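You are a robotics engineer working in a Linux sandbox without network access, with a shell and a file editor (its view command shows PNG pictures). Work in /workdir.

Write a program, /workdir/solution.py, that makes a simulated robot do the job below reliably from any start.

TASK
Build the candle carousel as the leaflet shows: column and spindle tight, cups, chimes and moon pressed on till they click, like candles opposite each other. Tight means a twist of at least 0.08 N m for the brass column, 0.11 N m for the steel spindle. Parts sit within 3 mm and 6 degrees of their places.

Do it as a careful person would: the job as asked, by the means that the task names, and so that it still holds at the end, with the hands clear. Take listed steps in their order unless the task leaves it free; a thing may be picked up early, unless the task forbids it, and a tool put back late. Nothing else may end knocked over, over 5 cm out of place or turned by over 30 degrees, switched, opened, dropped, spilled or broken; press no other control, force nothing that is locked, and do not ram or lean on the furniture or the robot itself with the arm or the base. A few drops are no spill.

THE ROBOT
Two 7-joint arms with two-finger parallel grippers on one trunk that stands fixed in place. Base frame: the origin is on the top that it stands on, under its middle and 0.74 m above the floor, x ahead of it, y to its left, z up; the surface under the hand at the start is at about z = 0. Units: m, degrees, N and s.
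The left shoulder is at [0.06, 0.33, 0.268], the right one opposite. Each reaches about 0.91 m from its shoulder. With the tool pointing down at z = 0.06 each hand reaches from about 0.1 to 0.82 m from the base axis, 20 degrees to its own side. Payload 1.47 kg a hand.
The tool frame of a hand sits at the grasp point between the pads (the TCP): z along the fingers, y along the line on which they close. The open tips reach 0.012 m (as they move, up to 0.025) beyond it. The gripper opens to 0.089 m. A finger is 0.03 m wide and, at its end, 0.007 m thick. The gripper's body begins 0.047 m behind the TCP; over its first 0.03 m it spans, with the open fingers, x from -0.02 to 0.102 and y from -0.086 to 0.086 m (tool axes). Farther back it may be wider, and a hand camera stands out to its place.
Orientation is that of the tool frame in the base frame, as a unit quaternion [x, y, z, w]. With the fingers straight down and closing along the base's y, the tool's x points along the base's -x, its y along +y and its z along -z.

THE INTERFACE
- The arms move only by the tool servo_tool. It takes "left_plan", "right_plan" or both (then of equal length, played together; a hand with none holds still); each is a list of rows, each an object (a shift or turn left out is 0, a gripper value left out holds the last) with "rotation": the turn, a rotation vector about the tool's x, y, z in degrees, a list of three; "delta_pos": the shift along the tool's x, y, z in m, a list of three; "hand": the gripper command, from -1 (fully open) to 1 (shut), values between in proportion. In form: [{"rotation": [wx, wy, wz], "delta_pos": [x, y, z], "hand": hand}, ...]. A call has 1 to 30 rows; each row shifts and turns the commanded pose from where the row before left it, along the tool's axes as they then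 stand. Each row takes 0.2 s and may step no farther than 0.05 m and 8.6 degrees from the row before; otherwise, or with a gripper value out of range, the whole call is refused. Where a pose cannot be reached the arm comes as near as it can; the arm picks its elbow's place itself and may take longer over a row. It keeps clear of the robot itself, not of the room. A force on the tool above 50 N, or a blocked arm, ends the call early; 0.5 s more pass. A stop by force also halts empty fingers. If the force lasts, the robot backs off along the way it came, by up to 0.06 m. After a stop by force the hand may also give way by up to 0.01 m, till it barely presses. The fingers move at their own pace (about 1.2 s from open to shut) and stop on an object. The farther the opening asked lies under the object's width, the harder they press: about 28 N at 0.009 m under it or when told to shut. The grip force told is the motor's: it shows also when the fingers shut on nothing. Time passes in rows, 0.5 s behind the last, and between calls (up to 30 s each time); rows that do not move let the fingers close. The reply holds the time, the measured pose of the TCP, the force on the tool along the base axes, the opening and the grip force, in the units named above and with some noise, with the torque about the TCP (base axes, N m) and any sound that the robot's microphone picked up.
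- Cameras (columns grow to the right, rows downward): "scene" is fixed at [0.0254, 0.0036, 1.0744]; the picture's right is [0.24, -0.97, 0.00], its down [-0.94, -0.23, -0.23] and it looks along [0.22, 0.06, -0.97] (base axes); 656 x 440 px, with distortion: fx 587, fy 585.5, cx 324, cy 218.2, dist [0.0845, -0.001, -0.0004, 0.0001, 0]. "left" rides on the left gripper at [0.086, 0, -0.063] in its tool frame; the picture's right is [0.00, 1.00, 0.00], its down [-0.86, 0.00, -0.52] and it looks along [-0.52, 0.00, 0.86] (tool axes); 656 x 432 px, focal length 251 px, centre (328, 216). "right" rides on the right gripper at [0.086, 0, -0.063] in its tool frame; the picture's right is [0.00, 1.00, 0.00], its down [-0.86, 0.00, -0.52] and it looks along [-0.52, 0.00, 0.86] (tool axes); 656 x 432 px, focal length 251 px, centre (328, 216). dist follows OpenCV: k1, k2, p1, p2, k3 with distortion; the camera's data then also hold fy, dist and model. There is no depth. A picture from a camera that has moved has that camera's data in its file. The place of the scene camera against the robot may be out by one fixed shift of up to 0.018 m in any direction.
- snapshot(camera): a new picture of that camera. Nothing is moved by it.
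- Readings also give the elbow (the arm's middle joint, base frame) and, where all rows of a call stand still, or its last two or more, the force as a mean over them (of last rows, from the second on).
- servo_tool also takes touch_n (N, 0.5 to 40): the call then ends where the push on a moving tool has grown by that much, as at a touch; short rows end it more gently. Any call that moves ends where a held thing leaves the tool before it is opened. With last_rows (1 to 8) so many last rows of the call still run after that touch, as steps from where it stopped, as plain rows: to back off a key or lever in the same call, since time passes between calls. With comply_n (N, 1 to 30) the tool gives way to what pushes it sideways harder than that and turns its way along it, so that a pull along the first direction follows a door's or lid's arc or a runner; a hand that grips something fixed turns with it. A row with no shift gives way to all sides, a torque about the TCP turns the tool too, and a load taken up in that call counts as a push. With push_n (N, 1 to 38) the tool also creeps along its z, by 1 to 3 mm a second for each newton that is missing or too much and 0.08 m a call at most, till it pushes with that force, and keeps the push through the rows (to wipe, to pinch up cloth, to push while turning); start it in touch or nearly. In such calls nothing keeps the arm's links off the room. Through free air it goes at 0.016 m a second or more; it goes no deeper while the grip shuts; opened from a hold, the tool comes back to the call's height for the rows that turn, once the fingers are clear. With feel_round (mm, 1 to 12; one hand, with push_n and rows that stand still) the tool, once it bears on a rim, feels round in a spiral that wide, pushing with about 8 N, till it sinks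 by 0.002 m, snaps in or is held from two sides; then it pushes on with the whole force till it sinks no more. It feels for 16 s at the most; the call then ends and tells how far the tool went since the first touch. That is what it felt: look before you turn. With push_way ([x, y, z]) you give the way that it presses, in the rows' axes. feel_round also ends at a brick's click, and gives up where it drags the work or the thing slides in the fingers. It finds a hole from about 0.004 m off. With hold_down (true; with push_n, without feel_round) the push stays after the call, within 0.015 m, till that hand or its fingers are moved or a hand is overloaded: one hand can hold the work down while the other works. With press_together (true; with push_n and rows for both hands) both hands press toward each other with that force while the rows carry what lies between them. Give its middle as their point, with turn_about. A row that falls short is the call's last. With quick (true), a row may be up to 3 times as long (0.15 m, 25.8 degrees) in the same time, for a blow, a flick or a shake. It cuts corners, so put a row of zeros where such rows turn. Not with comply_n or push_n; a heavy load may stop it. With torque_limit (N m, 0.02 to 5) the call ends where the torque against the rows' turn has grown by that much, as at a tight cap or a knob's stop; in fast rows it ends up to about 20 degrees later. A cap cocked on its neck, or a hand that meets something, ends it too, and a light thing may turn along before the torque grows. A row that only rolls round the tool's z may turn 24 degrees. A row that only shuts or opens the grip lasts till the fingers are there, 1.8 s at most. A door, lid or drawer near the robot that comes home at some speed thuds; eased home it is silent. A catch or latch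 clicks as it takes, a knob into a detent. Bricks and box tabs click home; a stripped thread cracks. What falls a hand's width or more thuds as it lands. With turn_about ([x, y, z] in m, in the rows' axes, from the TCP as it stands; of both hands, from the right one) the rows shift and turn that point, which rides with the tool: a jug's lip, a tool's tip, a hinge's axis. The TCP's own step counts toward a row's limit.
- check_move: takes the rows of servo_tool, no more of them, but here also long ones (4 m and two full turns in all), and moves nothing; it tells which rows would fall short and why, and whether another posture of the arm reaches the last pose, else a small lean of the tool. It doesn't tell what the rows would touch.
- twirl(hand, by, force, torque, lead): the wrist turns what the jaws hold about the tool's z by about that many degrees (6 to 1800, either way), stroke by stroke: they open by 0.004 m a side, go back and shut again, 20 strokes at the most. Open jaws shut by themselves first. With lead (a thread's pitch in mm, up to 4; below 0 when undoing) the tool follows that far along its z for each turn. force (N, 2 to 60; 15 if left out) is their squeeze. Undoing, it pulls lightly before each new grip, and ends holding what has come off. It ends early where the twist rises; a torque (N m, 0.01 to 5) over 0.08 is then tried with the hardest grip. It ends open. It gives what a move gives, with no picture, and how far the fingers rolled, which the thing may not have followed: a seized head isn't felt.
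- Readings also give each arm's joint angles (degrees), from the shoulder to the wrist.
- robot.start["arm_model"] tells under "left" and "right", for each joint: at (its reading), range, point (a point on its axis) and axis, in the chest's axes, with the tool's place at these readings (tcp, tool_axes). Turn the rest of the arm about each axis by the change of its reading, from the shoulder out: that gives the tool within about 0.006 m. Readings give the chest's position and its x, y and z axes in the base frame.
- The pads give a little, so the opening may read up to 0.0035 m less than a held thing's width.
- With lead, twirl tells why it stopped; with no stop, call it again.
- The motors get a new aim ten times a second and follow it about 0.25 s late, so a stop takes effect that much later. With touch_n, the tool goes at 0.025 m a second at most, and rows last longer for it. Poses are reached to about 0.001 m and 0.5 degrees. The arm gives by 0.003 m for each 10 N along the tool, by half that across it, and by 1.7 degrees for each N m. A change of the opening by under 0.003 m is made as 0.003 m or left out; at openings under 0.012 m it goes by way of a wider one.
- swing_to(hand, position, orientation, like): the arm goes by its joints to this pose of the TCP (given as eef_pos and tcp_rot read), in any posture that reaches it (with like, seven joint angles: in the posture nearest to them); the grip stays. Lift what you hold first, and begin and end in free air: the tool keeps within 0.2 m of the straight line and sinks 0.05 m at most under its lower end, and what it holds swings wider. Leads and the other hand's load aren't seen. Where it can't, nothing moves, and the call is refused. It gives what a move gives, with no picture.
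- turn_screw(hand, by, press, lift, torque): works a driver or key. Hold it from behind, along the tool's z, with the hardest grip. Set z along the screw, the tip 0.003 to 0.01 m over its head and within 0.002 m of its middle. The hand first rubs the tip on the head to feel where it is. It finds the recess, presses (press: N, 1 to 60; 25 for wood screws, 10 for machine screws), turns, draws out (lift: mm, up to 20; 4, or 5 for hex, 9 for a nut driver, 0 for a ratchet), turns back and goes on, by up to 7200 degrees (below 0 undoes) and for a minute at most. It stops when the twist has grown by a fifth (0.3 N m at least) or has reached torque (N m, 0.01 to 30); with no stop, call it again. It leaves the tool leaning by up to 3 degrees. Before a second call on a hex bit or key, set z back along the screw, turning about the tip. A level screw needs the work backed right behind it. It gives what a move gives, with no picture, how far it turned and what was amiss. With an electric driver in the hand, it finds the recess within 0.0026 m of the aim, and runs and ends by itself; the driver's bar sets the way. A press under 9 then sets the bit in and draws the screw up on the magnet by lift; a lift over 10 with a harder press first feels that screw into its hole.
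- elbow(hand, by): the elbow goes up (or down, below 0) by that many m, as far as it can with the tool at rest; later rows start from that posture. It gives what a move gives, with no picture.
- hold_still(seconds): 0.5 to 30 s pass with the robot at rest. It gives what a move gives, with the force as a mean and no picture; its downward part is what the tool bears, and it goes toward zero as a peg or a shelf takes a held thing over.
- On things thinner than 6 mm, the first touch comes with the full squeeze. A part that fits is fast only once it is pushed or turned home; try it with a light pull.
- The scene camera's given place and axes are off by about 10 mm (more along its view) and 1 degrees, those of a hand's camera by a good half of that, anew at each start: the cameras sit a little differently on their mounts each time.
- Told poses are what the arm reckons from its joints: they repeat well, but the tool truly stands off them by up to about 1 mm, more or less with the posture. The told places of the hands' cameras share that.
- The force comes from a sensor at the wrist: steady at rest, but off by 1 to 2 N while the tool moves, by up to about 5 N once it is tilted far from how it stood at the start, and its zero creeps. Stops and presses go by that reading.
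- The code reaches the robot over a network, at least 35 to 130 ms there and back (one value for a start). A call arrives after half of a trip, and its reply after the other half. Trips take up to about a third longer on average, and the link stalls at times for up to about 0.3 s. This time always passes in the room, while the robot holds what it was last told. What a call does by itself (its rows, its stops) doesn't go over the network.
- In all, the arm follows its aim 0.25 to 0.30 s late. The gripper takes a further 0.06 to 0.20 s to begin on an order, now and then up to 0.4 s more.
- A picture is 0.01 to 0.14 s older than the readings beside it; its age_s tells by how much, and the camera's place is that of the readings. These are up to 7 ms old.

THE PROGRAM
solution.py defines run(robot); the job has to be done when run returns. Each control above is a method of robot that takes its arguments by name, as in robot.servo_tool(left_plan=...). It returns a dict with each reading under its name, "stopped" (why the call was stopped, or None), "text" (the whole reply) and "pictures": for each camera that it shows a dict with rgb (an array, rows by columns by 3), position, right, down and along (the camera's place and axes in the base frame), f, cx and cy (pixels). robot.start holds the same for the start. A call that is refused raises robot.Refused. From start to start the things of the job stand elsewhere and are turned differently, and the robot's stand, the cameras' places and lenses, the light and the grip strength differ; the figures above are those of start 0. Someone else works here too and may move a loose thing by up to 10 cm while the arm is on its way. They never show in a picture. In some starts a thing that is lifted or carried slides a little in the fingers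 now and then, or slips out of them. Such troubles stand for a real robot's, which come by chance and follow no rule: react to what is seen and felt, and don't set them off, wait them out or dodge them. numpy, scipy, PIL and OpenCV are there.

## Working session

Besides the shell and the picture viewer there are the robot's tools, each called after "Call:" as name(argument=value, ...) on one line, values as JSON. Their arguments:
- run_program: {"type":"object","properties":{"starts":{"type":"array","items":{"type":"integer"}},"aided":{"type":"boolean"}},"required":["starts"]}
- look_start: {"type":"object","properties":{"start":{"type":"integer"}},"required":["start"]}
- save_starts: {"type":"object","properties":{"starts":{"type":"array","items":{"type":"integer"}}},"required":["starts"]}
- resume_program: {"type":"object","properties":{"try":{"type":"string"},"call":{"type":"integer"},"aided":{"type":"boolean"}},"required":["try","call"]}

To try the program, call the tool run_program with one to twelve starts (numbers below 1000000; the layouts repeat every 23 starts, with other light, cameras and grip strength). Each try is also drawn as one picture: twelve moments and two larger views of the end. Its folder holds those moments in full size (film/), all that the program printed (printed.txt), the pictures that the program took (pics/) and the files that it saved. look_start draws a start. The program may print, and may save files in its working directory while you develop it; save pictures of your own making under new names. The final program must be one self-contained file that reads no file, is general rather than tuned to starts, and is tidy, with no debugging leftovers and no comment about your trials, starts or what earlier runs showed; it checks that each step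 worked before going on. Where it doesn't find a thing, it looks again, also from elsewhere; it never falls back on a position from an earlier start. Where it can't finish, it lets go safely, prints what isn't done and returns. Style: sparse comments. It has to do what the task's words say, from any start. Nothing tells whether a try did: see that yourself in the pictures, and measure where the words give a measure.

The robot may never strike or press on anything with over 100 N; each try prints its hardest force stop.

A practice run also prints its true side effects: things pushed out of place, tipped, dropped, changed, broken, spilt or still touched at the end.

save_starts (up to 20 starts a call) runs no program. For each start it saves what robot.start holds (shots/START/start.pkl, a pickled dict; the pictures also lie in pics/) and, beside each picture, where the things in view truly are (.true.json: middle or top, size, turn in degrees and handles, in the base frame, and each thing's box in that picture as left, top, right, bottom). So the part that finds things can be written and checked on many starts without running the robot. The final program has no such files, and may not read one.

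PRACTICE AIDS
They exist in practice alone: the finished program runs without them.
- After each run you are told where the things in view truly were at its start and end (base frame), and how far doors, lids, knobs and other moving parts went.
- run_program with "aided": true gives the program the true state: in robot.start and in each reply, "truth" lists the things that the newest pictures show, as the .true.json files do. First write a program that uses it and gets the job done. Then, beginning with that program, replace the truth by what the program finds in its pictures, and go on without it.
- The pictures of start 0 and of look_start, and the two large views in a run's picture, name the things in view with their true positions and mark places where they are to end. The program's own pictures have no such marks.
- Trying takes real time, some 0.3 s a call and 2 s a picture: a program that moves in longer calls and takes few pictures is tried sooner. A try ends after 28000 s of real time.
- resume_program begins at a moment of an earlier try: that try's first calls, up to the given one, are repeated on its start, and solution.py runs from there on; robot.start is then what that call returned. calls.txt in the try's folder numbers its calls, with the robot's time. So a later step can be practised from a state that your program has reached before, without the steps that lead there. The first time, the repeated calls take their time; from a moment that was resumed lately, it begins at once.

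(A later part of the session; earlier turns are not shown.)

```bash
cd /workdir && grep -v '  \. ' runs/029_start6/log.txt | grep -A7 "inspect.*\[6[0-9]\.[0-9] -23" | cut -c1-170 | head -14; grep -h "REFUSED" runs/031*/log.txt | cut -c1-100 | sed 's/.*REFUSED//' | cut -c1-90 | sort | uniq -c; grep -h "REFUSED" runs/030*/log.txt | sed 's/.*REFUSED//' | cut -c1-90 | sort | uniq -c; ls runs/031_start29/ev | grep fetch | tail -16 | tr '\n' ' '; ls runs/031_start1/ev | grep fetch | tail -6 | tr '\n' ' ';  ls runs/031_start31/ev | grep fetch | tail -5 | tr '\n' ' '
```

```text
#65 t136 < inspect 2 views m0.61 -> [68.8 -238.0 1.5] y-25.8 t89.5 m0.68 moved [0.3 1.6 -1.2 | -0.4 -0.7 -0.7] TRUE d[ 0.3  0.1 -1.7] y-15.0 t90 
#67 t139 travel right False cpu 0.4
#72 t145 travel right False cpu 0.6
#76 t152 > identify
#76 t152 < identify 4 views, missing ['moon'] cpu 6.4
#76 t152 < search ['moon'] cpu 81.9
#76 t152 < survey wall 0.598 missing ['moon']
      base [335.6 32.0 -0.2] y53.4 t0.0 m0.00 TRUE d[-0.4 -0.   0.3] y53.0 t0
--
#799 t1236 < inspect 2 views m0.68 -> [68.7 -237.6 1.8] y-25.6 t89.1 m0.72 moved [-0.1 -0.4 0.4 | 0.4 0.3 0.4] TRUE d[ 0.2  0.3 -1.6] y-15.0 t90 
#800 t1241 > pick right vane
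#803 t1247 > approach right vane
#806 t1251 > lift right
#809 t1254 < pick grasp [56.   0.   6.8] w1.4 fam None lean 41 
      2  swing_to left it found no way there; nothing moved [   5.  -13.   -5.  143. -124.  
      4  swing_to left it found no way there; nothing moved [  -1.  -32.   72.  171.    6.
      1  swing_to left it found no way there; nothing moved [  -2.  -33.   69.  170.    4.
      2  swing_to left it found no way there; nothing moved [  1. -38.   0. 135.  81. -15.
      2  swing_to left it found no way there; nothing moved [  2. -16.  20. 134. -79.   3. 
      2  swing_to left it found no way there; nothing moved [  2. -17.  16. 136. -79.   3. 
      1  swing_to left it found no way there; nothing moved [  25.  -41.  -44.  172.  -94. 
      2  swing_to left it found no way there; nothing moved [  27.  -16.   12.  138.    4. 
      1  swing_to left it found no way there; nothing moved [  6. -35.   3. 135.  62.   8.
      1  swing_to left it found no way there; nothing moved [  7. -12.  -0. 140. -92. -12. -
      2  swing_to left it found no way there; nothing moved [ -1. -28.  11. 131. -82.  -2.
      2  swing_to left it found no way there; nothing moved [ -9. -24.  16. 127. -81.  -3. 
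      2  swing_to left it found no way there; nothing moved [ 12. -18.  16. 137. -79.   3. 
      1  swing_to left it found no way there; nothing moved [ 12. -33.   6. 136.  42.  32.
      1  swing_to left it found no way there; nothing moved [ 13.  -8.   2. 136. -94. -11. -
      2  swing_to left it found no way there; nothing moved [ 14. -19.  15. 138. -80.   3. 
      3  swing_to left it found no way there; nothing moved [ 16. -12.  14. 121. -80.   5.
      1  swing_to left it found no way there; nothing moved [ 16. -27.   9. 140.   4.  67. 
      1  swing_to left it found no way there; nothing moved [ 17. -26.  10. 140.   4.  66. 
      2  swing_to left it found no way there; nothing moved [ 19.  -3.  10. 129. -64.  13.  
      2  swing_to left it found no way there; nothing moved [ 19. -24.  10. 139.   4.  64. 
      2  swing_to left it found no way there; nothing moved [ 26.  -9.  -8. 113. -60.  16
      2  swing_to left it found no way there; nothing moved [ 29. -14.  -8. 131. -45.  23.
      2  swing_to left it found no way there; nothing moved [ 29. -29.  -8. 131.  82.  -3. 
      4  swing_to left it found no way there; nothing moved [ 30.  37.   7.  54.  33. 105.
      1  swing_to left it found no way there; nothing moved [ 31.  -1.  22. 117.  -3.  65. 
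      1  swing_to left it found no way there; nothing moved [ 31. -17.  14. 124.   4.  73. 
      1  swing_to left it found no way there; nothing moved [ 34.   3.  23. 115.  -4.  63. 
      2  swing_to left it found no way there; nothing moved [ 36. -32. -10. 149.  81.   2. 
      2  swing_to left it found no way there; nothing moved [ 37. -23. -13. 134.  22.  70.
      2  swing_to left it found no way there; nothing moved [ 37. -30.  -9. 147.  81.   2. 
      3  swing_to left it found no way there; nothing moved [ 40.  10.  24. 110.  -5.  60. 
      1  swing_to left it found no way there; nothing moved [ 42.  12. -15.  97. -92. -18
      2  swing_to left it found no way there; nothing moved [ 44. -26. -10. 144.  80.   2. 
      1  swing_to left it found no way there; nothing moved [ 47.   3. -15. 124. -69.  -7.
      2  swing_to left it found no way there; nothing moved [ 51. -14. -19. 131.  28.  64.
      2  swing_to left it found no way there; nothing moved [ 54. -27. -17. 142.  79.   3. 
      3  swing_to left it found no way there; nothing moved [ 58. -20. -30. 135.  75.   2. 
      1  swing_to left it found no way there; nothing moved [-15. -44.  50. 135.  30.  79.
      2  swing_to left it found no way there; nothing moved [-22. -31.  10. 127. -81.  15.
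      1  swing_to left it found no way there; nothing moved [-28. -34.  57. 128.  28.  75
      2  swing_to right it found no way there; nothing moved [  9. -10. -17. 145. -69.  -8
      2  swing_to right it found no way there; nothing moved [  9. -26.   2. 149.  42.  73
      1  swing_to right it found no way there; nothing moved [ -42.   12.   18.  147.   6
      1  swing_to right it found no way there; nothing moved [ 13. -22.   1. 150.  49.  70
      2  swing_to right it found no way there; nothing moved [ 19. -13.  -1. 152.  64.  66
      1  swing_to right it found no way there; nothing moved [ 31. -18.  13. 148.   5.  50.
      1  swing_to right it found no way there; nothing moved [ 34. -17.  13. 147.   5.  50.
      4  swing_to right it found no way there; nothing moved [ 35. -82.  43. 176.  43.  85
      2  swing_to right it found no way there; nothing moved [ 36.  -1.   5. 125. -68.  14.
      1  swing_to right it found no way there; nothing moved [ 38. -22.   4. 150.  45.  24.
      1  swing_to right it found no way there; nothing moved [ 38. -33. -17. 162. 125. -14
      2  swing_to right it found no way there; nothing moved [ 41.  -6.   6. 139.  29.  44.
      1  swing_to right it found no way there; nothing moved [ 44.  -1.   4. 120.  32.  52
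      2  swing_to right it found no way there; nothing moved [ 44. -25.  -3. 153.  87.  -2.
      2  swing_to right it found no way there; nothing moved [ 51. -25. -11. 151.  81.  -3.
      2  swing_to right it found no way there; nothing moved [ 57. -15. -15. 140.  95.   3
      1  swing_to right it found no way there; nothing moved [ 70. -30. -35. 161. 157. -47
      2  swing_to right it found no way there; nothing moved [ 72. -25. -20. 147.  95.  -2.
      2  swing_to right it found no way there; nothing moved [ 77. -11. -19. 132.  86.  12.
      1  swing_to right it found no way there; nothing moved [-26.   2. -32. 132. -48.  -6
      2  swing_to right it found no way there; nothing moved [-27.  -6.   8. 134. -22.   2
      1  swing_to right it found no way there; nothing moved [-28.   5. -13. 125. -20.  28
      2  swing_to right it found no way there; nothing moved [-44. -14.   7. 139. -64.  22
      2  swing_to right it found no way there; nothing moved [-59. -30.  -5. 152. -72.  19
      1  swing_to right it found no way there; nothing moved [48. 14. -3. 98. 16. 81. 44.] 
      1  swing_to left it found no way there; nothing moved [  36.    7.   25.  108.   -3.   65. -
      2  swing_to left it found no way there; nothing moved [  6. -22.  12. 141. -81.   4.  87.] f
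      1  swing_to left it found no way there; nothing moved [ -5. -49.   5. 144.   4.  85. 147.] f
      2  swing_to left it found no way there; nothing moved [ 10. -25.   7. 145. -86.   5. -33.] f
      2  swing_to left it found no way there; nothing moved [ 14. -20.  15. 139. -80.   3. -27.] f
      1  swing_to left it found no way there; nothing moved [ 15. -13.  36. 126.  58.  47. 161.] f
      1  swing_to left it found no way there; nothing moved [ 25. -31.  20. 150.  30.  35. 142.] f
      2  swing_to left it found no way there; nothing moved [ 26.  -9.  -9. 113. -60.  16.  79.] f
      1  swing_to left it found no way there; nothing moved [ 26. -26.  12. 129.  47.  36. -21.] f
      2  swing_to left it found no way there; nothing moved [ 26. -31.  -2. 132.  85.  -3. -56.] f
      1  swing_to left it found no way there; nothing moved [ 27. -22.  25. 126.  10.  74.  13.] f
      1  swing_to left it found no way there; nothing moved [ 29. -21.  26. 126.   9.  73. -35.] f
      2  swing_to left it found no way there; nothing moved [ 29. -31.  -3. 132.  84.  -3. -90.] f
      2  swing_to left it found no way there; nothing moved [ 31. -38.  -2. 131.  62.   6. -99.] f
      2  swing_to left it found no way there; nothing moved [ 35. -28.  -1. 145.  83.   2. -44.] f
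      1  swing_to left it found no way there; nothing moved [ 37.   2.  11. 114.  -0.  64.  83.] f
      1  swing_to left it found no way there; nothing moved [ 42.  11. -16.  97. -92. -18.  44.] f
      2  swing_to left it found no way there; nothing moved [ 42. -22. -14. 127.  83.  -2. 108.] f
      2  swing_to left it found no way there; nothing moved [ 43. -24. -18. 134.  19.  70. 100.] f
      3  swing_to left it found no way there; nothing moved [ 44. -47.  74. 162. 132. -34. 125.] f
      2  swing_to left it found no way there; nothing moved [ 45. -28.  -8. 145.  81.   2. -76.] f
      2  swing_to left it found no way there; nothing moved [ 46. -21. -15. 138.  79.   2. -88.] f
      3  swing_to left it found no way there; nothing moved [ 47.  10.   8. 110.  -2.  61.  74.] f
      1  swing_to left it found no way there; nothing moved [ 48.  10.   3. 113.   1.  58. 103.] f
      1  swing_to left it found no way there; nothing moved [ 49.  15. -13. 103. -82. -19.  49.] f
      2  swing_to left it found no way there; nothing moved [ 49. -27. -19. 142.  78.   3.  31.] f
      2  swing_to left it found no way there; nothing moved [ 55.   4. -19. 113. -48.   8.  62.] f
      4  swing_to left it found no way there; nothing moved [ 58.  13.  -4. 111.   1.  56.  99.] f
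      2  swing_to left it found no way there; nothing moved [ 60. -15. -27. 131.  23.  64.  85.] f
      1  swing_to left it found no way there; nothing moved [-17. -50.  13. 144.  10.  86. 140.] f
      1  swing_to left it found no way there; nothing moved [-24. -29.  61. 124.  24.  74. 158.] f
      2  swing_to right it found no way there; nothing moved [  46.  -16.   13.  144.  -89.   -4. 
      2  swing_to right it found no way there; nothing moved [ -6. -25.  22. 154.  95.   5.  61.] 
      2  swing_to right it found no way there; nothing moved [ -7. -16.  -4. 143.  65.  17.  50.] 
      1  swing_to right it found no way there; nothing moved [ 27. -32. -10. 146.  -3.  65.  90.] 
      1  swing_to right it found no way there; nothing moved [ 28. -65.  47. 173.  45.  71. 130.] 
      3  swing_to right it found no way there; nothing moved [ 29. -72.  51. 176.  50.  75. 137.] 
      1  swing_to right it found no way there; nothing moved [ 31. -30. -12. 146.  -4.  63.  84.] 
      2  swing_to right it found no way there; nothing moved [ 34.  -3.  -5. 121.  69.  24.  87.] 
      2  swing_to right it found no way there; nothing moved [ 36.   0.   7. 124. -69.  13. -43.] 
      1  swing_to right it found no way there; nothing moved [ 38. -26. -16. 147.  -6.  58.  71.] 
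      2  swing_to right it found no way there; nothing moved [ 43. -19. -17. 121.  78.  19.  23.] 
      1  swing_to right it found no way there; nothing moved [ 53.  -4.  -7. 139. 104. -11.  58.] 
      2  swing_to right it found no way there; nothing moved [ 54. -19. -24. 148.  -9.  50.  46.] 
      2  swing_to right it found no way there; nothing moved [ 58.  -1.   0. 131.  -0.  50. 113.] 
      2  swing_to right it found no way there; nothing moved [ 60.   3.  -7. 127.   0.  51.  42.] 
      2  swing_to right it found no way there; nothing moved [ 71.  -6.  -7. 139. -29.  40. -99.] 
      1  swing_to right it found no way there; nothing moved [ 71. -45.  -7. 126. -25. 112.  31.] 
      2  swing_to right it found no way there; nothing moved [ 72. -41. -65. 158. 160. -24. -43.] 
      2  swing_to right it found no way there; nothing moved [ 73. -15.  -8. 143.  79.  -1.  -8.] 
      2  swing_to right it found no way there; nothing moved [ 79. -17. -16. 144.  79.  -3.  36.] 
      1  swing_to right it found no way there; nothing moved [-10. -37.   7. 106. -29. 111. 154.] 
      1  swing_to right it found no way there; nothing moved [-22. -20.  -6. 163.  53.  83.  33.] 
      2  swing_to right it found no way there; nothing moved [-80.  -5.  12. 133. -44.  18.  57.] 
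      1  swing_to right it found no way there; nothing moved [48. 14. -3. 98. 15. 81. 44.] from [ 
0869_fetch.pkl 0892_fetch.pkl 0925_fetch.pkl 0998_fetch.pkl 1022_fetch.pkl 1054_fetch.pkl 1078_fetch.pkl 1107_fetch.pkl 1192_fetch.pkl 1217_fetch.pkl 1284_fetch.pkl 1308_fetch.pkl 1324_fetch.pkl 1341_fetch.pkl 1363_fetch.pkl 1369_fetch.pkl 0871_fetch.pkl 0908_fetch.pkl 0925_fetch.pkl 0951_fetch.pkl 0968_fetch.pkl 1041_fetch.pkl 0840_fetch.pkl 0872_fetch.pkl 0892_fetch.pkl 0911_fetch.pkl 0970_fetch.pkl 
```

View /workdir/runs/031_start29/film.png

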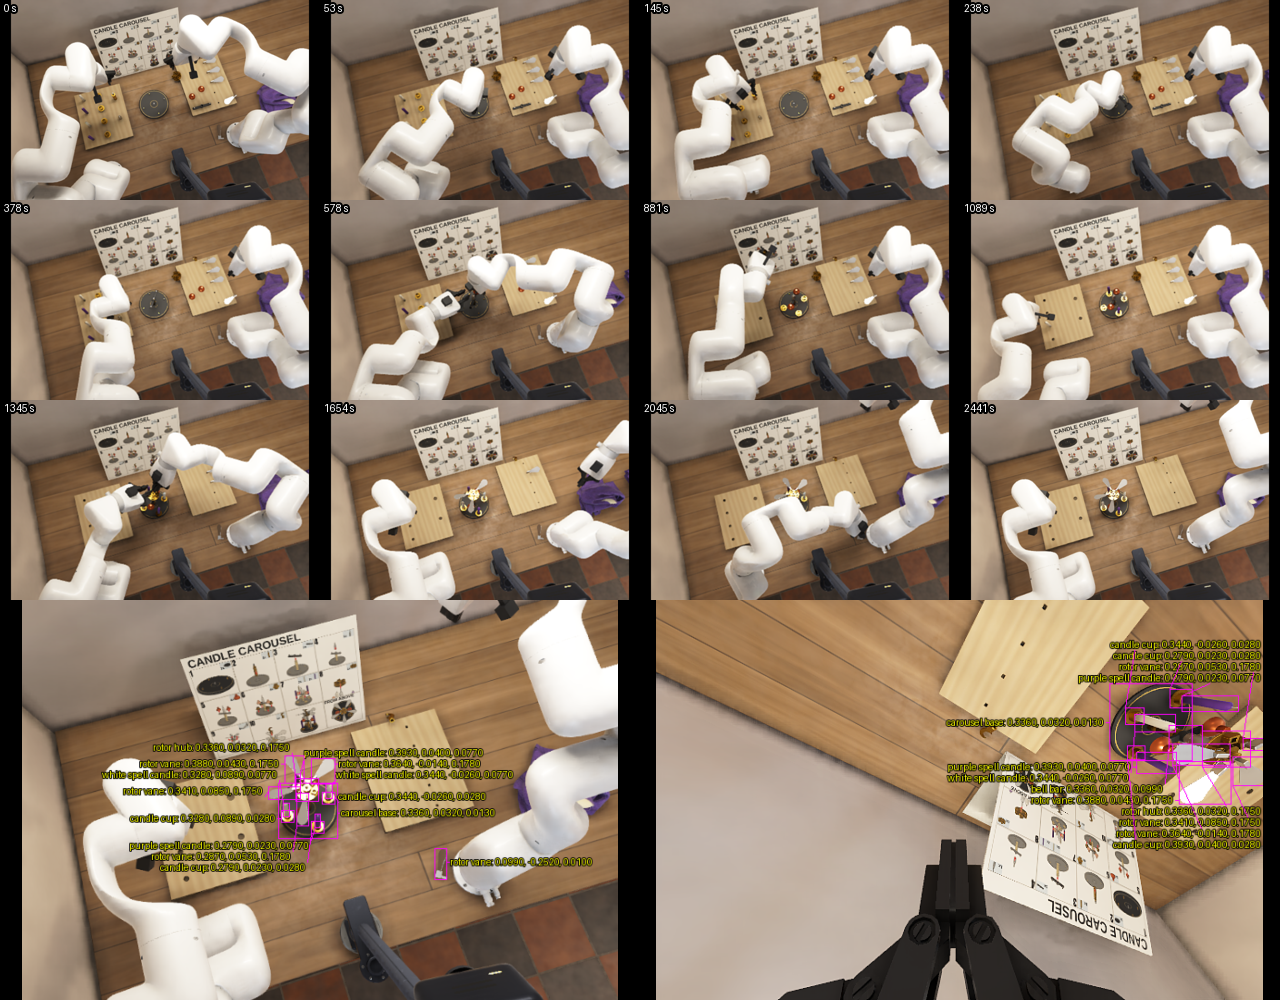

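```bash
cd /workdir && ls && wc -l dev/src/*.py && cat dev/src/f_space.py
```

```text
dev
pics
runs
shots
solution.py
start0
   125 dev/src/a_geo.py
   168 dev/src/b_shape.py
   104 dev/src/c_parts.py
   110 dev/src/d_kin.py
   226 dev/src/e_fit.py
   166 dev/src/f_space.py
   254 dev/src/g_hand.py
   166 dev/src/h_find.py
   221 dev/src/i_scene.py
   116 dev/src/j_grasp.py
   151 dev/src/k_plan.py
   615 dev/src/l_cell.py
  2422 total


# ---------------------------------------------------------------- keeping clear

GRIPPER_MARGIN = np.array([0.6, 0.6, 1, 1, 2, 2, 2, 2, 2, 2, 5, 5, 6, 6, 6]) * MM
TOOL_BALLS = np.array([(0, 0, -0.11, 0.056), (0, 0.055, -0.06, 0.035), (0, -0.055, -0.06, 0.035), (0, 0, -0.01, 0.05),
                       (0.092, 0, -0.088, 0.026)])
FAR, ROOMY = 0.05, 0.014

Way = collections.namedtuple("Way", "cost poses postures")


class Space:
    """What one hand has to keep clear of, with the other arm as it is or in a posture to come.

    The methods give the room to spare, up to FAR.
    """

    def __init__(self, hand, skip=(), extra=(), other_q=None, other_opening=None):
        cell, other = hand.cell, hand.other
        self.hand, self.arm = hand, hand.arm
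        other_q = other.q if other_q is None else other_q
        gripper = Body(gripper_shape(round((other_opening or other.opening) / MM)), other.arm.pose(other_q)[0])
        fixtures = [*cell.fixtures, *extra]
        self.points = np.vstack([b.skin() for b in (*cell.parts, *fixtures, gripper) if b not in skip and b is not hand.held])
        self.tree = cKDTree(self.points[np.unique(np.floor(self.points / 0.008) @ (1, 1e3, 1e6), return_index=True)[1]])
        self.balls = np.vstack([other.arm.balls(other_q)[0], self.arm.shoulder - np.outer(np.arange(7) * 0.04, EZ)])
        self.radii, self.unreachable = np.r_[BALL_RADIUS, [0.05] * 7], []
        self.planes = np.vstack([b.shape.planes @ inv(b.T) for b in fixtures])
        starts = np.cumsum([0] + [len(b.shape.planes) for b in fixtures])
        self.first = np.concatenate([b.shape.first + start for b, start in zip(fixtures, starts)])

    def over_fixtures(self, points):
        return outside(self.planes, self.first, points).min(-1)

    def around(self, shape, T, margin):
        back = inv(T)
        local = apply(back, self.points)
        local = local[((local > shape.corners.min(0) - FAR / 2) & (local < shape.corners.max(0) + FAR / 2)).all(1)]
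        corner_margin = np.repeat(np.broadcast_to(margin, len(shape.pieces)), [len(p) for p in shape.pieces])
        return min((shape.depth(local) - margin).min(initial=FAR / 2),
                   (shape.depth(apply(back, self.balls)).min(1) - self.radii).min() - 0.012,
                   (self.over_fixtures(apply(T, shape.corners)) - corner_margin).min())

    def tool(self, T, opening, load=None):
        """load is a body in the tool's frame."""
        spare = self.around(gripper_shape(round(opening / MM)), T, GRIPPER_MARGIN)
        return spare if load is None or spare < 0 else min(spare, self.around(load.shape, T @ load.T, 0.5 * MM))

    def sweep(self, poses, opening, load=None, enough=0.0):
        spare = self.tool(poses[0], opening, load)
        for A, B in zip(poses, poses[1:]):
            for T in steps(A, B, 0.008, 5):
                if spare < enough:
                    return spare
                spare = min(spare, self.tool(T, opening, load))
        return spare

    def links(self, q):
        balls = self.arm.balls(q)
        moving, radius = balls[:, BALL_LINK > 1], BALL_RADIUS[BALL_LINK > 1]
        gaps = [np.minimum(self.tree.query(moving, distance_upper_bound=0.12)[0], self.over_fixtures(moving)) - radius - 0.01,
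                (norm(moving[:, :, None] - self.balls[:-7]) - BALL_RADIUS).min(2) - radius - 0.015]
        T = self.arm.pose(q)
        tool = TOOL_BALLS[:, :3] @ T[:, :3, :3].transpose(0, 2, 1) + T[:, None, :3, 3]
        for far_end, radii, last_link in ((tool, TOOL_BALLS[:, 3], 4), (tool, TOOL_BALLS[:, 3] + 0.016, 1),
                                          (balls[:, 26:], BALL_RADIUS[26:], 2)):
            near_end = BALL_LINK <= last_link
            gaps.append((norm(far_end[:, :, None] - balls[:, None, near_end]) - BALL_RADIUS[near_end]).min(2) - radii)
        return np.hstack(gaps).min(1).clip(max=FAR)

    def at_least(self, poses, opening, load):
        """A quick lower bound on the tool's room in many poses."""
        pieces = gripper_shape(round(opening / MM)).pieces + ([load.skin()] if load else [])
        centres = np.array([(piece.min(0) + piece.max(0)) / 2 for piece in pieces])
        radii = np.array([norm(piece - centre).max() for piece, centre in zip(pieces, centres)])
        balls = centres @ poses[:, :3, :3].transpose(0, 2, 1) + poses[:, None, :3, 3]
        gaps = np.minimum(self.tree.query(balls, distance_upper_bound=0.14)[0], self.over_fixtures(balls))
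        gaps = np.minimum(gaps, (norm(balls[:, :, None] - self.balls) - self.radii).min(2))
        return (gaps - radii).min(1) - 0.012

    def swing(self, a, b, opening, load):
        """Whether the joints can go straight from a to b; near either end it may be as tight as that end is."""
        coarse = self.arm.pose(np.linspace(a, b, 9))
        length = norm(np.diff(coarse[:, :3, 3], axis=0)).sum() + 0.002 * np.abs(b - a).max()
        path = np.linspace(a, b, int(length / 0.014) + 2)
        links, poses = self.links(path), self.arm.pose(path)
        if (links < np.minimum(0.004, min(links[0], links[-1]) - 0.002)).any():
            return False
        gone, bound = np.linspace(0, length, len(path)), self.at_least(poses, opening, load)
        ends = [ROOMY if bound[i] > ROOMY else self.tool(poses[i], opening, load) for i in (0, -1)]
        needed = np.minimum(ROOMY, np.minimum(ends[0] + 0.1 * gone, ends[1] + 0.1 * gone[::-1]) - 0.002)
        return all(self.tool(poses[i], opening, load) >= needed[i] for i in np.argsort(bound) if bound[i] < needed[i])

    def route(self, goals, opening, load, effort):
        """Postures that lead to one of the goals: trees grow from both ends until they meet."""
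        rng, arm = self.hand.cell.rng, self.arm

        def free(a, b):
            return self.swing(a, b, opening, load)

        def sprout(q, first):
            T = arm.pose(q)[0]
            by = (0.07 * EZ, -0.08 * T[:3, 2], 0.16 * EZ)[first] if first < 3 else rng.normal((0, 0, 0.03), 0.06)
            new, reached = arm.solve(moved(T, by), q[None])
            if not reached[0] or first > 2 and rng.random() < 0.5:
                home = (0, -40, 0, 125, 0, 80, q[6]) - q
                new = q[None] + rng.random() * (0.6 * home + rng.normal(size=7) * (35, 20, 25, 25, 40, 30, 70))
            T = arm.pose(new)[0]
            tame = first < 3 or arm.room(new[0]) > 12 and T[2, 3] < 0.58 and T[2, 2] < 0.3 and abs(new[0, 2]) < 100
            if tame and arm.room(new[0]) > 5 and self.links(new)[0] > 0.006 and self.tool(T, opening, load) > ROOMY:
                return new[0] if free(q, new[0]) else None
            return None

        def shortened(route):
            ahead = next(i for i in range(len(route) - 1, 0, -1) if i == 1 or free(route[0], route[i]))
            return [route[ahead]] + (shortened(route[ahead:]) if ahead < len(route) - 1 else [])

        for goal in goals:
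            if free(self.hand.q, goal):
                return [goal]
        trees = [[self.hand.q]], [[goal] for goal in goals]
        for earlier in self.hand.trail[:-6:-1]:
            if not free(trees[0][-1][-1], earlier):
                break
            trees[0].append([*trees[0][-1], earlier])
            for goal in goals:
                if free(earlier, goal):
                    return shortened([*trees[0][-1], goal])
        for number in range(effort):
            mine, theirs = trees[number % 2], trees[1 - number % 2]
            branch = mine[0 if number < 6 else rng.integers(len(mine))]
            if (new := sprout(branch[-1], number // 2)) is not None:
                mine.append([*branch, new])
                for other in sorted(theirs, key=lambda other: norm(other[-1] - new))[:3]:
                    if free(new, other[-1]):
                        route = [*branch, new, *other[::-1]]
                        return shortened(route[::-1] if number % 2 else route)
        return None

    def way(self, poses, opening, load=None, above=0.0, margin=0.003):
        """How the tool can come down on the first pose from a safe height and follow the others, if it can."""
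        if any(np.abs(T - poses[0])[:3].max(0) @ (1, 1, 1, 10) < 0.4 for T in self.unreachable):
            return None
        bottom = lowest(gripper_shape(round(opening / MM)), poses[0])
        if load:
            bottom = min(bottom, lowest(load.shape, poses[0] @ load.T))
        high = moved(poses[0], max(0, max(above, self.hand.cell.level()) + 0.008 - bottom) * EZ)
        if self.sweep([poses[0], high], opening, load, margin) < margin:
            return None
        postures, cost = self.tracks(self.arm.postures(high, self.hand.q), [high, *poses])
        if not len(postures):
            self.unreachable.append(poses[0])
            return None
        return Way(cost.min(), [high, *poses], postures[np.argsort(cost)])

    def tracks(self, postures, poses):
        """Those of the postures from which the arm can follow the poses, and their costs."""
        paths = self.arm.follow(postures, poses)
        paths = paths[~np.isnan(paths).any((1, 2))]
        for shunned in self.hand.shunned:
            paths = paths[np.abs(paths - shunned)[..., :6].max(2).min(1) > 12]
        spare = self.links(paths.reshape(-1, 7)).reshape(paths.shape[:2]).min(1)
        cost = self.arm.awkwardness(paths.reshape(-1, 7)).reshape(paths.shape[:2]).max(1)
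        cost += np.abs(paths[:, 0] - self.hand.q).max(1) / 200 + np.maximum(0, 0.03 - spare) / 0.02
        return paths[spare > 0.004, 0], cost[spare > 0.004]
```

```bash
cd /workdir && cat dev/src/l_cell.py | head -420
```

```text
# ---------------------------------------------------------------- the job

# Where each hand looks to survey its side of the table: x, the distance to its side, and the heading toward the middle.
SURVEY = [(0.32, 0.04, 20), (0.3, 0.04, 110), (0.33, 0.24, 80), (0.3, 0.27, 0), (0.45, 0.27, 0), (0.4, 0.25, -60),
          (0.24, 0.2, 170), (0.11, 0.16, 160), (0.15, 0.44, 170)]
FIRM = 0.165  # N m, safely over the twist that either thread needs
PECKS = np.vstack([circle(0.55 * MM, 0, n=5)[[0, 2, 4, 1, 3]], circle(MM, 0, n=7)[[1, 4, 0, 3, 6, 2, 5]]])


class Cell(Scene):
    def __init__(self, robot):
        super().__init__()
        self.robot, self.clicked, self.failures, self.rng = robot, False, 0, np.random.default_rng(0)
        self.last_seen, self.flaws = None, []
        self.hands = {name: Hand(self, name, robot.start["arm_model"][name]) for name in HANDS}
        for hand in self.hands.values():
            hand.read(robot.start)

    def call(self, name, **arguments):
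        reply = getattr(self.robot, name)(**arguments)
        self.clicked |= any(sound in str(reply.get("heard")) for sound in ("snap", "click"))
        if "left_eef_pos" in reply:
            for hand in self.hands.values():
                hand.read(reply)
        for hand in self.hands.values():
            if hand.held and (hand.opening < hand.grasp.width / 2 or "left the tool" in str(reply["stopped"])):
                part, hand.held, hand.aim = hand.held, None, hand.T
                self.parts.remove(part)
                self.last_seen = part.middle() * (1, 1, 0)
                raise Trouble(f"the {part.kind} slipped out of the fingers")
        return reply

    def luck(self):
        """After failures, choices are varied."""
        return self.rng.random() * min(self.failures, 3) * 0.4

    def nearest(self, point):
        return sorted(self.hands.values(), key=lambda hand: norm(hand.arm.shoulder - point))

    # ------------------------------------------------------------ looking

    def look(self, hand, points, distance, heading=None, leans=(0, 20), unlike=(), subjects=()):
        if heading is None:
            heading = yaw_of(hand.T @ inv(DOWN)) + 100 * self.luck()
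        options = viewpoints(hand, np.atleast_2d(points), distance, heading, leans, unlike, subjects)
        for number, (T, way) in enumerate(itertools.islice(options, 7)):
            if hand.travel(way, 12 if number < 5 else 60):
                if apart(T, hand.T)[0] > 0.003:
                    hand.line(T)
                return hand.snap()
        return None

    def look_round(self, points, distance, count, subjects=(), leans=(0, 20, 40)):
        """Views of the points from several sides."""
        middle, views = np.atleast_2d(points).mean(0), []
        for hand in self.nearest(middle):
            if hand.held or len(views) == count:
                continue
            hand.other.park(middle)
            while len(views) < count:
                view = self.look(hand, points, distance, None, leans, [v.eye() for v in views], subjects)
                if not view:
                    break
                views.append(view)
        return views

    def scan(self, hand, looks, distance, turned=0):
        hand.other.park()
        hand.jaws(WIDE)
        for x, aside, heading in looks:
            if aside * hand.side < self.wall.T[1, 3]:
                if view := self.look(hand, (x, aside * hand.side, 0.02), distance, turned - heading * hand.side, (0,)):
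                    yield view

    def survey(self):
        left, right = self.hands.values()
        views = [hand.snap() for hand in (left, right)]
        for hand, view in zip((left, right), views):
            hand.calibrate(view)
        self.locate_wall(views)
        for turned in (0, 40, -40):
            views = list(self.scan(right, SURVEY, 0.27, turned))
            for view in self.scan(left, SURVEY, 0.27, turned):
                views.append(view)
                self.locate_wall(views[-4:])
            if self.locate_fixtures(views):
                self.locate_wall(views)
                return self.search(views)
        raise Trouble("the base and the boards weren't found")

    def inspect(self, part):
        """Measures a loose part anew from close by, or forgets it if it isn't there; gives it and the views."""
        views = self.look_round(part.skin(24), 0.12 + part.shape.radius, 2, [part])
        self.parts.remove(part)
        self.last_seen = part.middle()
        searches = [self.searching(views, material) for material in KINDS[part.kind][0].split()]
        best = max((self.judge(search, part.kind, part.shape, part.T) for search in searches), key=merit_of)
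        for number, search in enumerate(searches * 3):
            if views and (best.merit < 0.55 or number == 0 and (best.merit < 0.7 or tilt_of(best.T) > 8)):
                best = self.match(search, [part.kind], part.middle(), best)
        if best.merit < 0.45 or self.taken(best.skin()):
            return None, views
        self.parts.append(best)
        return best, views

    def search(self, views=(), kind=None):
        """Looks for missing parts in the views and round the last place; for the kind also all over, ever closer."""
        def more_views():
            yield views
            if self.last_seen is not None:
                yield self.look_round(self.last_seen * (1, 1, 0) + 0.03 * EZ, 0.26, 4)
            first = self.last_seen if self.last_seen is not None else -EY
            for distance, looks in ((0.24, [(x, y, 50 + heading) for x, y, heading in SURVEY]),
                                    (0.19, [(x, y, heading) for y in (0.08, 0.24, 0.4) for x in (0.1, 0.27, 0.44)
                                            for heading in (0, 120)])):
                for hand in self.nearest(first):
                    if kind and not self.loose(kind):
                        yield list(self.scan(hand, looks, distance, 100 * self.luck()))

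        batches = more_views()
        while self.missing() and (batch := next(batches, None)) is not None:
            known = list(self.parts)
            if batch:
                self.identify(batch)
            for part in [part for part in self.parts if part not in known and part.merit < 0.68]:
                self.inspect(part)
        self.last_seen = None

    def check_carousel(self, views):
        """Measures the carousel anew, and looks for it if it isn't where it was."""
        base, before = self.base, self.base.T
        base.T = upright(before[:3, 3] * (1, 1, 0), yaw_of(before))
        cups = [Body(cup.shape, base.T @ cup.seat, base) for cup in self.fitted("cup")]
        fit([(view, body) for view in views for body in (base, *cups)], {base: doubt((2, 2, 0.02), (0.03, 0.03, 1))},
            self.solids(*self.fitted("cup")), (4, 3, 2, 1.5))
        merit, weight = rating(views, base, self.solids())
        if merit < 0.45 and weight > 0.2:
            base.T = before
            return False
        self.settle()
        return True

    def find_carousel(self):
        """Looks for the carousel round its last place, of which the hands keep well clear meanwhile."""
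        before, ratings = self.base.T, {}
        self.clutter = [Body(Solid([rod(190, 0, self.top() / MM, n=12)], 30), before)]
        try:
            views = self.look_round(self.base.middle(), 0.33 + self.top() / 2, 3, self.parts)
        finally:
            self.clutter = []
        if self.check_carousel(views):
            return
        found = self.locate_base(views).T
        for yaw in sorted(range(0, 360, 90), key=lambda yaw: apart(found @ turn(EZ, yaw), before)[1]):
            self.base.T = found @ turn(EZ, yaw)
            self.settle()
            ratings[yaw] = sum(rating(views, part, self.solids(), 2)[0] for part in self.carousel()) - 0.05 * len(ratings)
        self.base.T = found @ turn(EZ, max(ratings, key=ratings.get))
        if not self.check_carousel(views):
            self.base.T = before
            self.settle()
            raise Trouble("the carousel wasn't found")

    def host_doubt(self, host):
        if host.kind == "hub":
            return doubt((0.8, 0.8, 0.6), (2.5, 2.5, 6), shift(*HUB_PIVOT))
        return host.doubt((0.9, 0.9, 0.6), 0.2, 2 if host.kind == "bar" else 0.4)

    def face(self, part, views):
        """Finds how the hub or the bar is turned, which may be far from how it was; vanes tell the hub's sockets apart."""
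        riders = [rider for rider in self.parts if rider.host is part]
        others, widest = self.solids(part, *riders), 12 if part.kind == "bar" else 36

        def carried(yaw):
            return [Part(rider.kind, part.T @ turn(EZ, yaw) @ rider.seat) for rider in riders]

        def outline(yaw):
            turned = Body(part.shape, part.T @ turn(EZ, yaw))
            return np.mean([view.likeness(turned, others + carried(yaw)) for view in views]) - abs(yaw) / 1400

        def evidence(yaw):
            vanes = carried(yaw)
            fit([(view, vane) for view in views for vane in vanes], {vane: doubt(0.5, 1.5) for vane in vanes},
                [*others, part], (4, 2.5, 1.5), 140)
            merits, weights = np.transpose([rating(views, vane, [*others, part, *vanes]) for vane in vanes])
            return (merits - 0.42) @ np.minimum(1, weights) - 0.3 * bool(yaw) / (1 + self.failures)

        part.T = part.T @ turn(EZ, max(range(-widest, widest + 1, 4), key=outline))
        self.see_host(part, views)
        if part.kind == "hub" and riders:
            part.T = part.T @ turn(EZ, max(range(0, 360, 72), key=evidence))
            self.keep_turn(part)
        for rider in riders:
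            rider.T = part.T @ rider.seat

    def follow_slide(self, hand, views):
        """Takes over where the held part is seen, if views from two sides show that it has slid between the pads."""
        part, pads = hand.held, frame(hand.grasp.T[:3, :3], hand.grasp.centre)
        others = self.solids(part)

        def refined(T):
            seen, errors = Part(part.kind, T), view_doubts(views[1:], 1.2)
            fit([(view, seen) for view in views], {seen: hand.grasp.doubt(1.5, 2.5), **errors}, others)
            seen.merit = min(rating([view], seen, others)[0] for view in views) / 2 + rating(views, seen, others)[0] / 2
            seen.merit -= np.dot(apart(part.T @ pads, seen.T @ pads), (5, 0.004))
            for error in errors:
                error.T = np.eye(4)
            return seen

        if sum(rating([view], part, others)[1] > 0.45 for view in views) < 2 or (still := refined(part.T)).merit > 0.65:
            return
        slides = itertools.product(np.arange(-9, 10, 3) * MM, np.arange(-6, 13, 3) * MM, range(-30, 31, 6))
        tries = [part.T @ pads @ shift(x, 0, z) @ turn(EY, a) @ inv(pads) for x, z, a in slides]
        tries.sort(key=lambda T: -rating(views, Body(part.shape, T), others, 2.5)[0])
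        best = max(map(refined, tries[:6]), key=merit_of)
        if best.merit > max(0.42, still.merit + 0.08):
            part.T, hand.grip = best.T, inv(hand.tool) @ best.T

    def measure(self, hand, views, host, earlier):
        """Measures how the part sits in the hand, and where its host is, in the frame of the first view."""
        part = hand.held
        doubts = {part: hand.grasp.doubt(1.5, 3 if part.shape.turned else 1.3), host: self.host_doubt(host),
                  **view_doubts(views[1:], 1.5), **view_doubts(earlier, 0.3)}
        fit([(view, part) for view in views] + [(view, host) for view in (*views, *earlier)], doubts, self.solids())
        hand.grip = inv(hand.tool) @ part.T
        self.keep_turn(host)
        return rating(views, part, self.solids())[0]

    def see_host(self, host, views):
        fit([(view, host) for view in views], {host: self.host_doubt(host), **view_doubts(views[1:], 1.2)}, self.solids())
        self.keep_turn(host)

    # ------------------------------------------------------------ fetching

    def choose(self, kind):
        """A loose part of the kind, freshly seen."""
        for _ in range(4):
            if not self.loose(kind):
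                self.search((), kind)
            if not self.loose(kind):
                break
            part, views = self.inspect(min(self.loose(kind), key=lambda p: abs(p.T[1, 3]) - (15 < tilt_of(p.T) < 45) + self.luck()))
            if part:
                return part, views
            self.search(views)
        self.misses.clear()
        raise Trouble(f"no {kind} was found")

    def approach(self, hand, part, grasp, run):
        """Goes the last stretch to the grasp, feeling its way, and closes."""
        goal = part.T @ grasp.T
        hand.line(goal @ shift(0, 0, -min(run, 0.025)), step=0.015)
        hand.backing = run
        if hand.line(goal, step=0.005, touch_n=6):
            if apart(goal, hand.tool)[0] > 0.003:
                raise Trouble(f"the fingers met something on their way to the {part.kind}")
            hand.move(-0.0006 * goal[:3, 2])
        hand.close_on(part, grasp)

    def pick(self, hand, part, views, grasp, way, run):
        hand.withdraw()
        hand.jaws(grasp.wide)
        hand.follow(way)
        hand.line(part.T @ grasp.T @ shift(0, 0, -run))
        view, before = hand.snap(), part.middle()
        fit([(v, part) for v in (view, *views)], {part: part.doubt(1.5, 2, 3), **view_doubts(views, 0.6)},
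            self.solids(), (4, 3, 2, 1.5))
        merit, weight = rating([view], part, self.solids())
        if norm(part.middle() - before) > 0.004 or merit < 0.35 and weight > 0.3:
            raise Trouble(f"the {part.kind} isn't where it was")
        pivot = None if part.shape is shape_of(part.kind) else apply(part.T, (0, 0, 0.012 - part.T[2, 3]))
        load = Body(part.shape, inv(grasp.T))
        self.approach(hand, part, grasp, run)
        if Space(hand).sweep([moved(hand.T, 0.004 * EZ), moved(hand.T, 0.15 * EZ)], hand.opening, load) > 0:
            hand.backing = 0.0
        hand.lift(0.003 if hand.backing and pivot is None else 0.017, pivot)
        hand.withdraw()

    def hand_over(self, giver):
        taker, part = giver.other, giver.held
        taker.park()
        plan = cheapest(meetings(giver, part, giver.grasp, giver.grip, fitting_costs(taker, part)), 3)
        if not plan:
            raise Trouble(f"the {part.kind} can't be handed over")
        _, hold, tool, way = plan
        giver.follow(way)
        giver.line(tool)
        views = [giver.snap()]
        goal = part.T @ hold.T
        taker.jaws(hold.wide)
        taker.follow(Space(taker).way([goal @ shift(0, 0, -0.05), goal], hold.wide, margin=0.001))
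        seen = Part(part.kind, part.T)
        for run in (0.05, 0.022):
            taker.line(seen.T @ hold.T @ shift(0, 0, -run))
            taker.backing = 0.05 - run
            views.append(taker.snap())
            if len(views) == 2:
                self.follow_slide(giver, views)
                seen.T = part.T
            fit([(view, seen) for view in views], {seen: seen.doubt(1.5, 2, 2), **view_doubts(views[:1], 1.2)},
                self.solids(part), (5, 4, 3, 2, 1.5))
        if rating(views, seen, self.solids(part))[0] < 0.35:
            raise Trouble(f"the {part.kind} isn't in the hand as it was")
        self.approach(taker, seen, hold, 0.022)
        giver.let_go()
        giver.backing, taker.backing = 0.05, 0.0
        self.parts[self.parts.index(part)] = seen
        giver.withdraw()
        return taker

    def fetch(self, kind):
        """Brings a part of the kind into a hand that can fit it, and gives that hand."""
        part, views = self.choose(kind)

        def direct(hand):
            fitting = fitting_costs(hand, part)
            for cost, hold, *rest in picks(hand, part, holds_of(kind), lambda hold: fitting(hold) < np.inf):
                yield cost + fitting(hold), hold, *rest

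        def indirect(hand):
            def usable(grasp):
                return grasp.fits(part.shape) and any(takeovers(kind, grasp, inv(grasp.T), fitting))

            fitting = fitting_costs(hand.other, part)
            for cost, grasp, *rest in itertools.islice(picks(hand, part, pinches_of(part), usable), 6):
                if meeting := next(meetings(hand, part, grasp, inv(grasp.T), fitting), None):
                    yield cost + meeting[0], grasp, *rest

        def anyhow(hand):
            return picks(hand, part, pinches_of(part), lambda grasp: grasp.fits(part.shape),
                         lambda grasp: 3 * (righting(part, grasp, inv(grasp.T)) is None))

        def dragging(hand):
            return drags(hand, part)

        hands = [hand for hand in self.nearest(part.middle()) if norm(hand.arm.shoulder - part.middle()) < 0.85]
        for (options, tries), hand in itertools.product(((direct, 6), (indirect, 3), (anyhow, 6), (dragging, 3)), hands):
            hand.other.park(part.middle())
            if plan := cheapest(options(hand), tries):
                if options is dragging:
                    self.drag(hand, part, plan[1])
                    raise Trouble(f"the {kind} had to be drawn into the open")
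                self.pick(hand, part, views, *plan[1:])
                if options is anyhow:
                    raise Trouble(f"the {kind} has to be laid down anew")
                return hand if options is direct else self.hand_over(hand)
        raise Trouble(f"the {kind} lies where it can't be grasped")

    def drag(self, hand, part, way):
        start, over, tool, end = way.poses[1:5]
        by = end[:3, 3] - tool[:3, 3]
        hand.withdraw()
        hand.jaws(0)
        hand.follow(way)
        hand.line(start, step=0.02)
        hand.line(over, step=0.01, rest=2)
        hand.backing = apart(start, over)[0]
        room = lowest(hand.gripper().shape, tool) - self.floor(part.middle())
        if hand.line(moved(tool, -room * EZ), step=0.0015, touch_n=4):
            hand.servo([hand.aim] * 4 + steps(hand.aim, moved(hand.aim, by), 0.003, 8), push_n=3, push_way=(-tool[2, :3]).tolist())
            part.T, hand.aim = moved(part.T, by), hand.T
        hand.move(0.008 * EZ)
        hand.withdraw()

    def set_down(self, hand):
        """Lays what the hand holds on an open spot: upright if it can, and else turned round."""
        space, load, part = Space(hand), hand.load(), hand.held
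        attitude = righting(part, hand.grasp, hand.grip)
        if attitude is None:
            attitude = turn(EZ, self.rng.uniform(-120, 120)) @ frame(hand.T[:3, :3])
            attitude = attitude if attitude[2, 2] < -0.6 else aligning(attitude[:3, 2], -EZ) @ attitude
        spots = np.array([(x, y * hand.side, 0) for x in np.arange(0.2, 0.47, 0.02) for y in np.arange(0.04, 0.4, 0.02)])
        spots[:, 2] = self.floor(spots)
        best = spots[np.argsort(-self.openness(spots, part))[:12]]
        for spot, yaw in itertools.product(best, (0, 90, -90, 180)):
            T = turn(EZ, yaw) @ attitude
            bottom = min(lowest(load.shape, T @ load.T), lowest(hand.gripper().shape, T))
            T = moved(T, spot + (0.006 - bottom) * EZ - apply(T, load.middle()) * (1, 1, 0))
            if (way := space.way([T], hand.grasp.wide, load)) and hand.travel(way):
                if hand.line(T, step=0.005, rest=2, touch_n=5) and hand.T[2, 3] > T[2, 3] + 0.02:
                    continue
                hand.move(-0.03 * EZ, step=0.002, touch_n=3)
                hand.let_go()
                hand.backing = 0.03
                return hand.withdraw()
        raise Trouble(f"there is no place to lay the {part.kind} down")

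    # ------------------------------------------------------------ fitting

    def hover(self, hand, host, seat):
        """The tool's pose in which the part hangs just over its seat."""
        return moved(host.T @ seat @ inv(hand.grip), (JOINTS[hand.held.kind].clear + 6) * MM * EZ)

    def bring(self, hand):
        """Carries the part over a seat, and gives the host, the seat and a view of them from higher up."""
        part = hand.held
        for _ in range(4):
            hand.other.park()
            plan = cheapest(seatings(hand, part, hand.grasp, hand.grip), 5)
            if not plan:
                raise Trouble(f"the {part.kind} can't be fitted in this grip")
            _, host, seat, way = plan
            hand.follow(way)
            view = hand.snap()
            view.screens.append(Body(part.shape, part.T))
            if not self.check_carousel([view]):
                self.find_carousel()
                continue
            if part.kind != "vane":
                self.see_host(host, [view])
            if alike(way.poses[1], hover := self.hover(hand, host, seat)):
                hand.line(moved(hover, 0.01 * EZ), step=0.025)
                if hand.line(hover, step=0.003, touch_n=5):
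                    hand.move(0.006 * EZ)
                return host, seat, view
            self.settle()
        raise Trouble("the carousel doesn't stand still")
```

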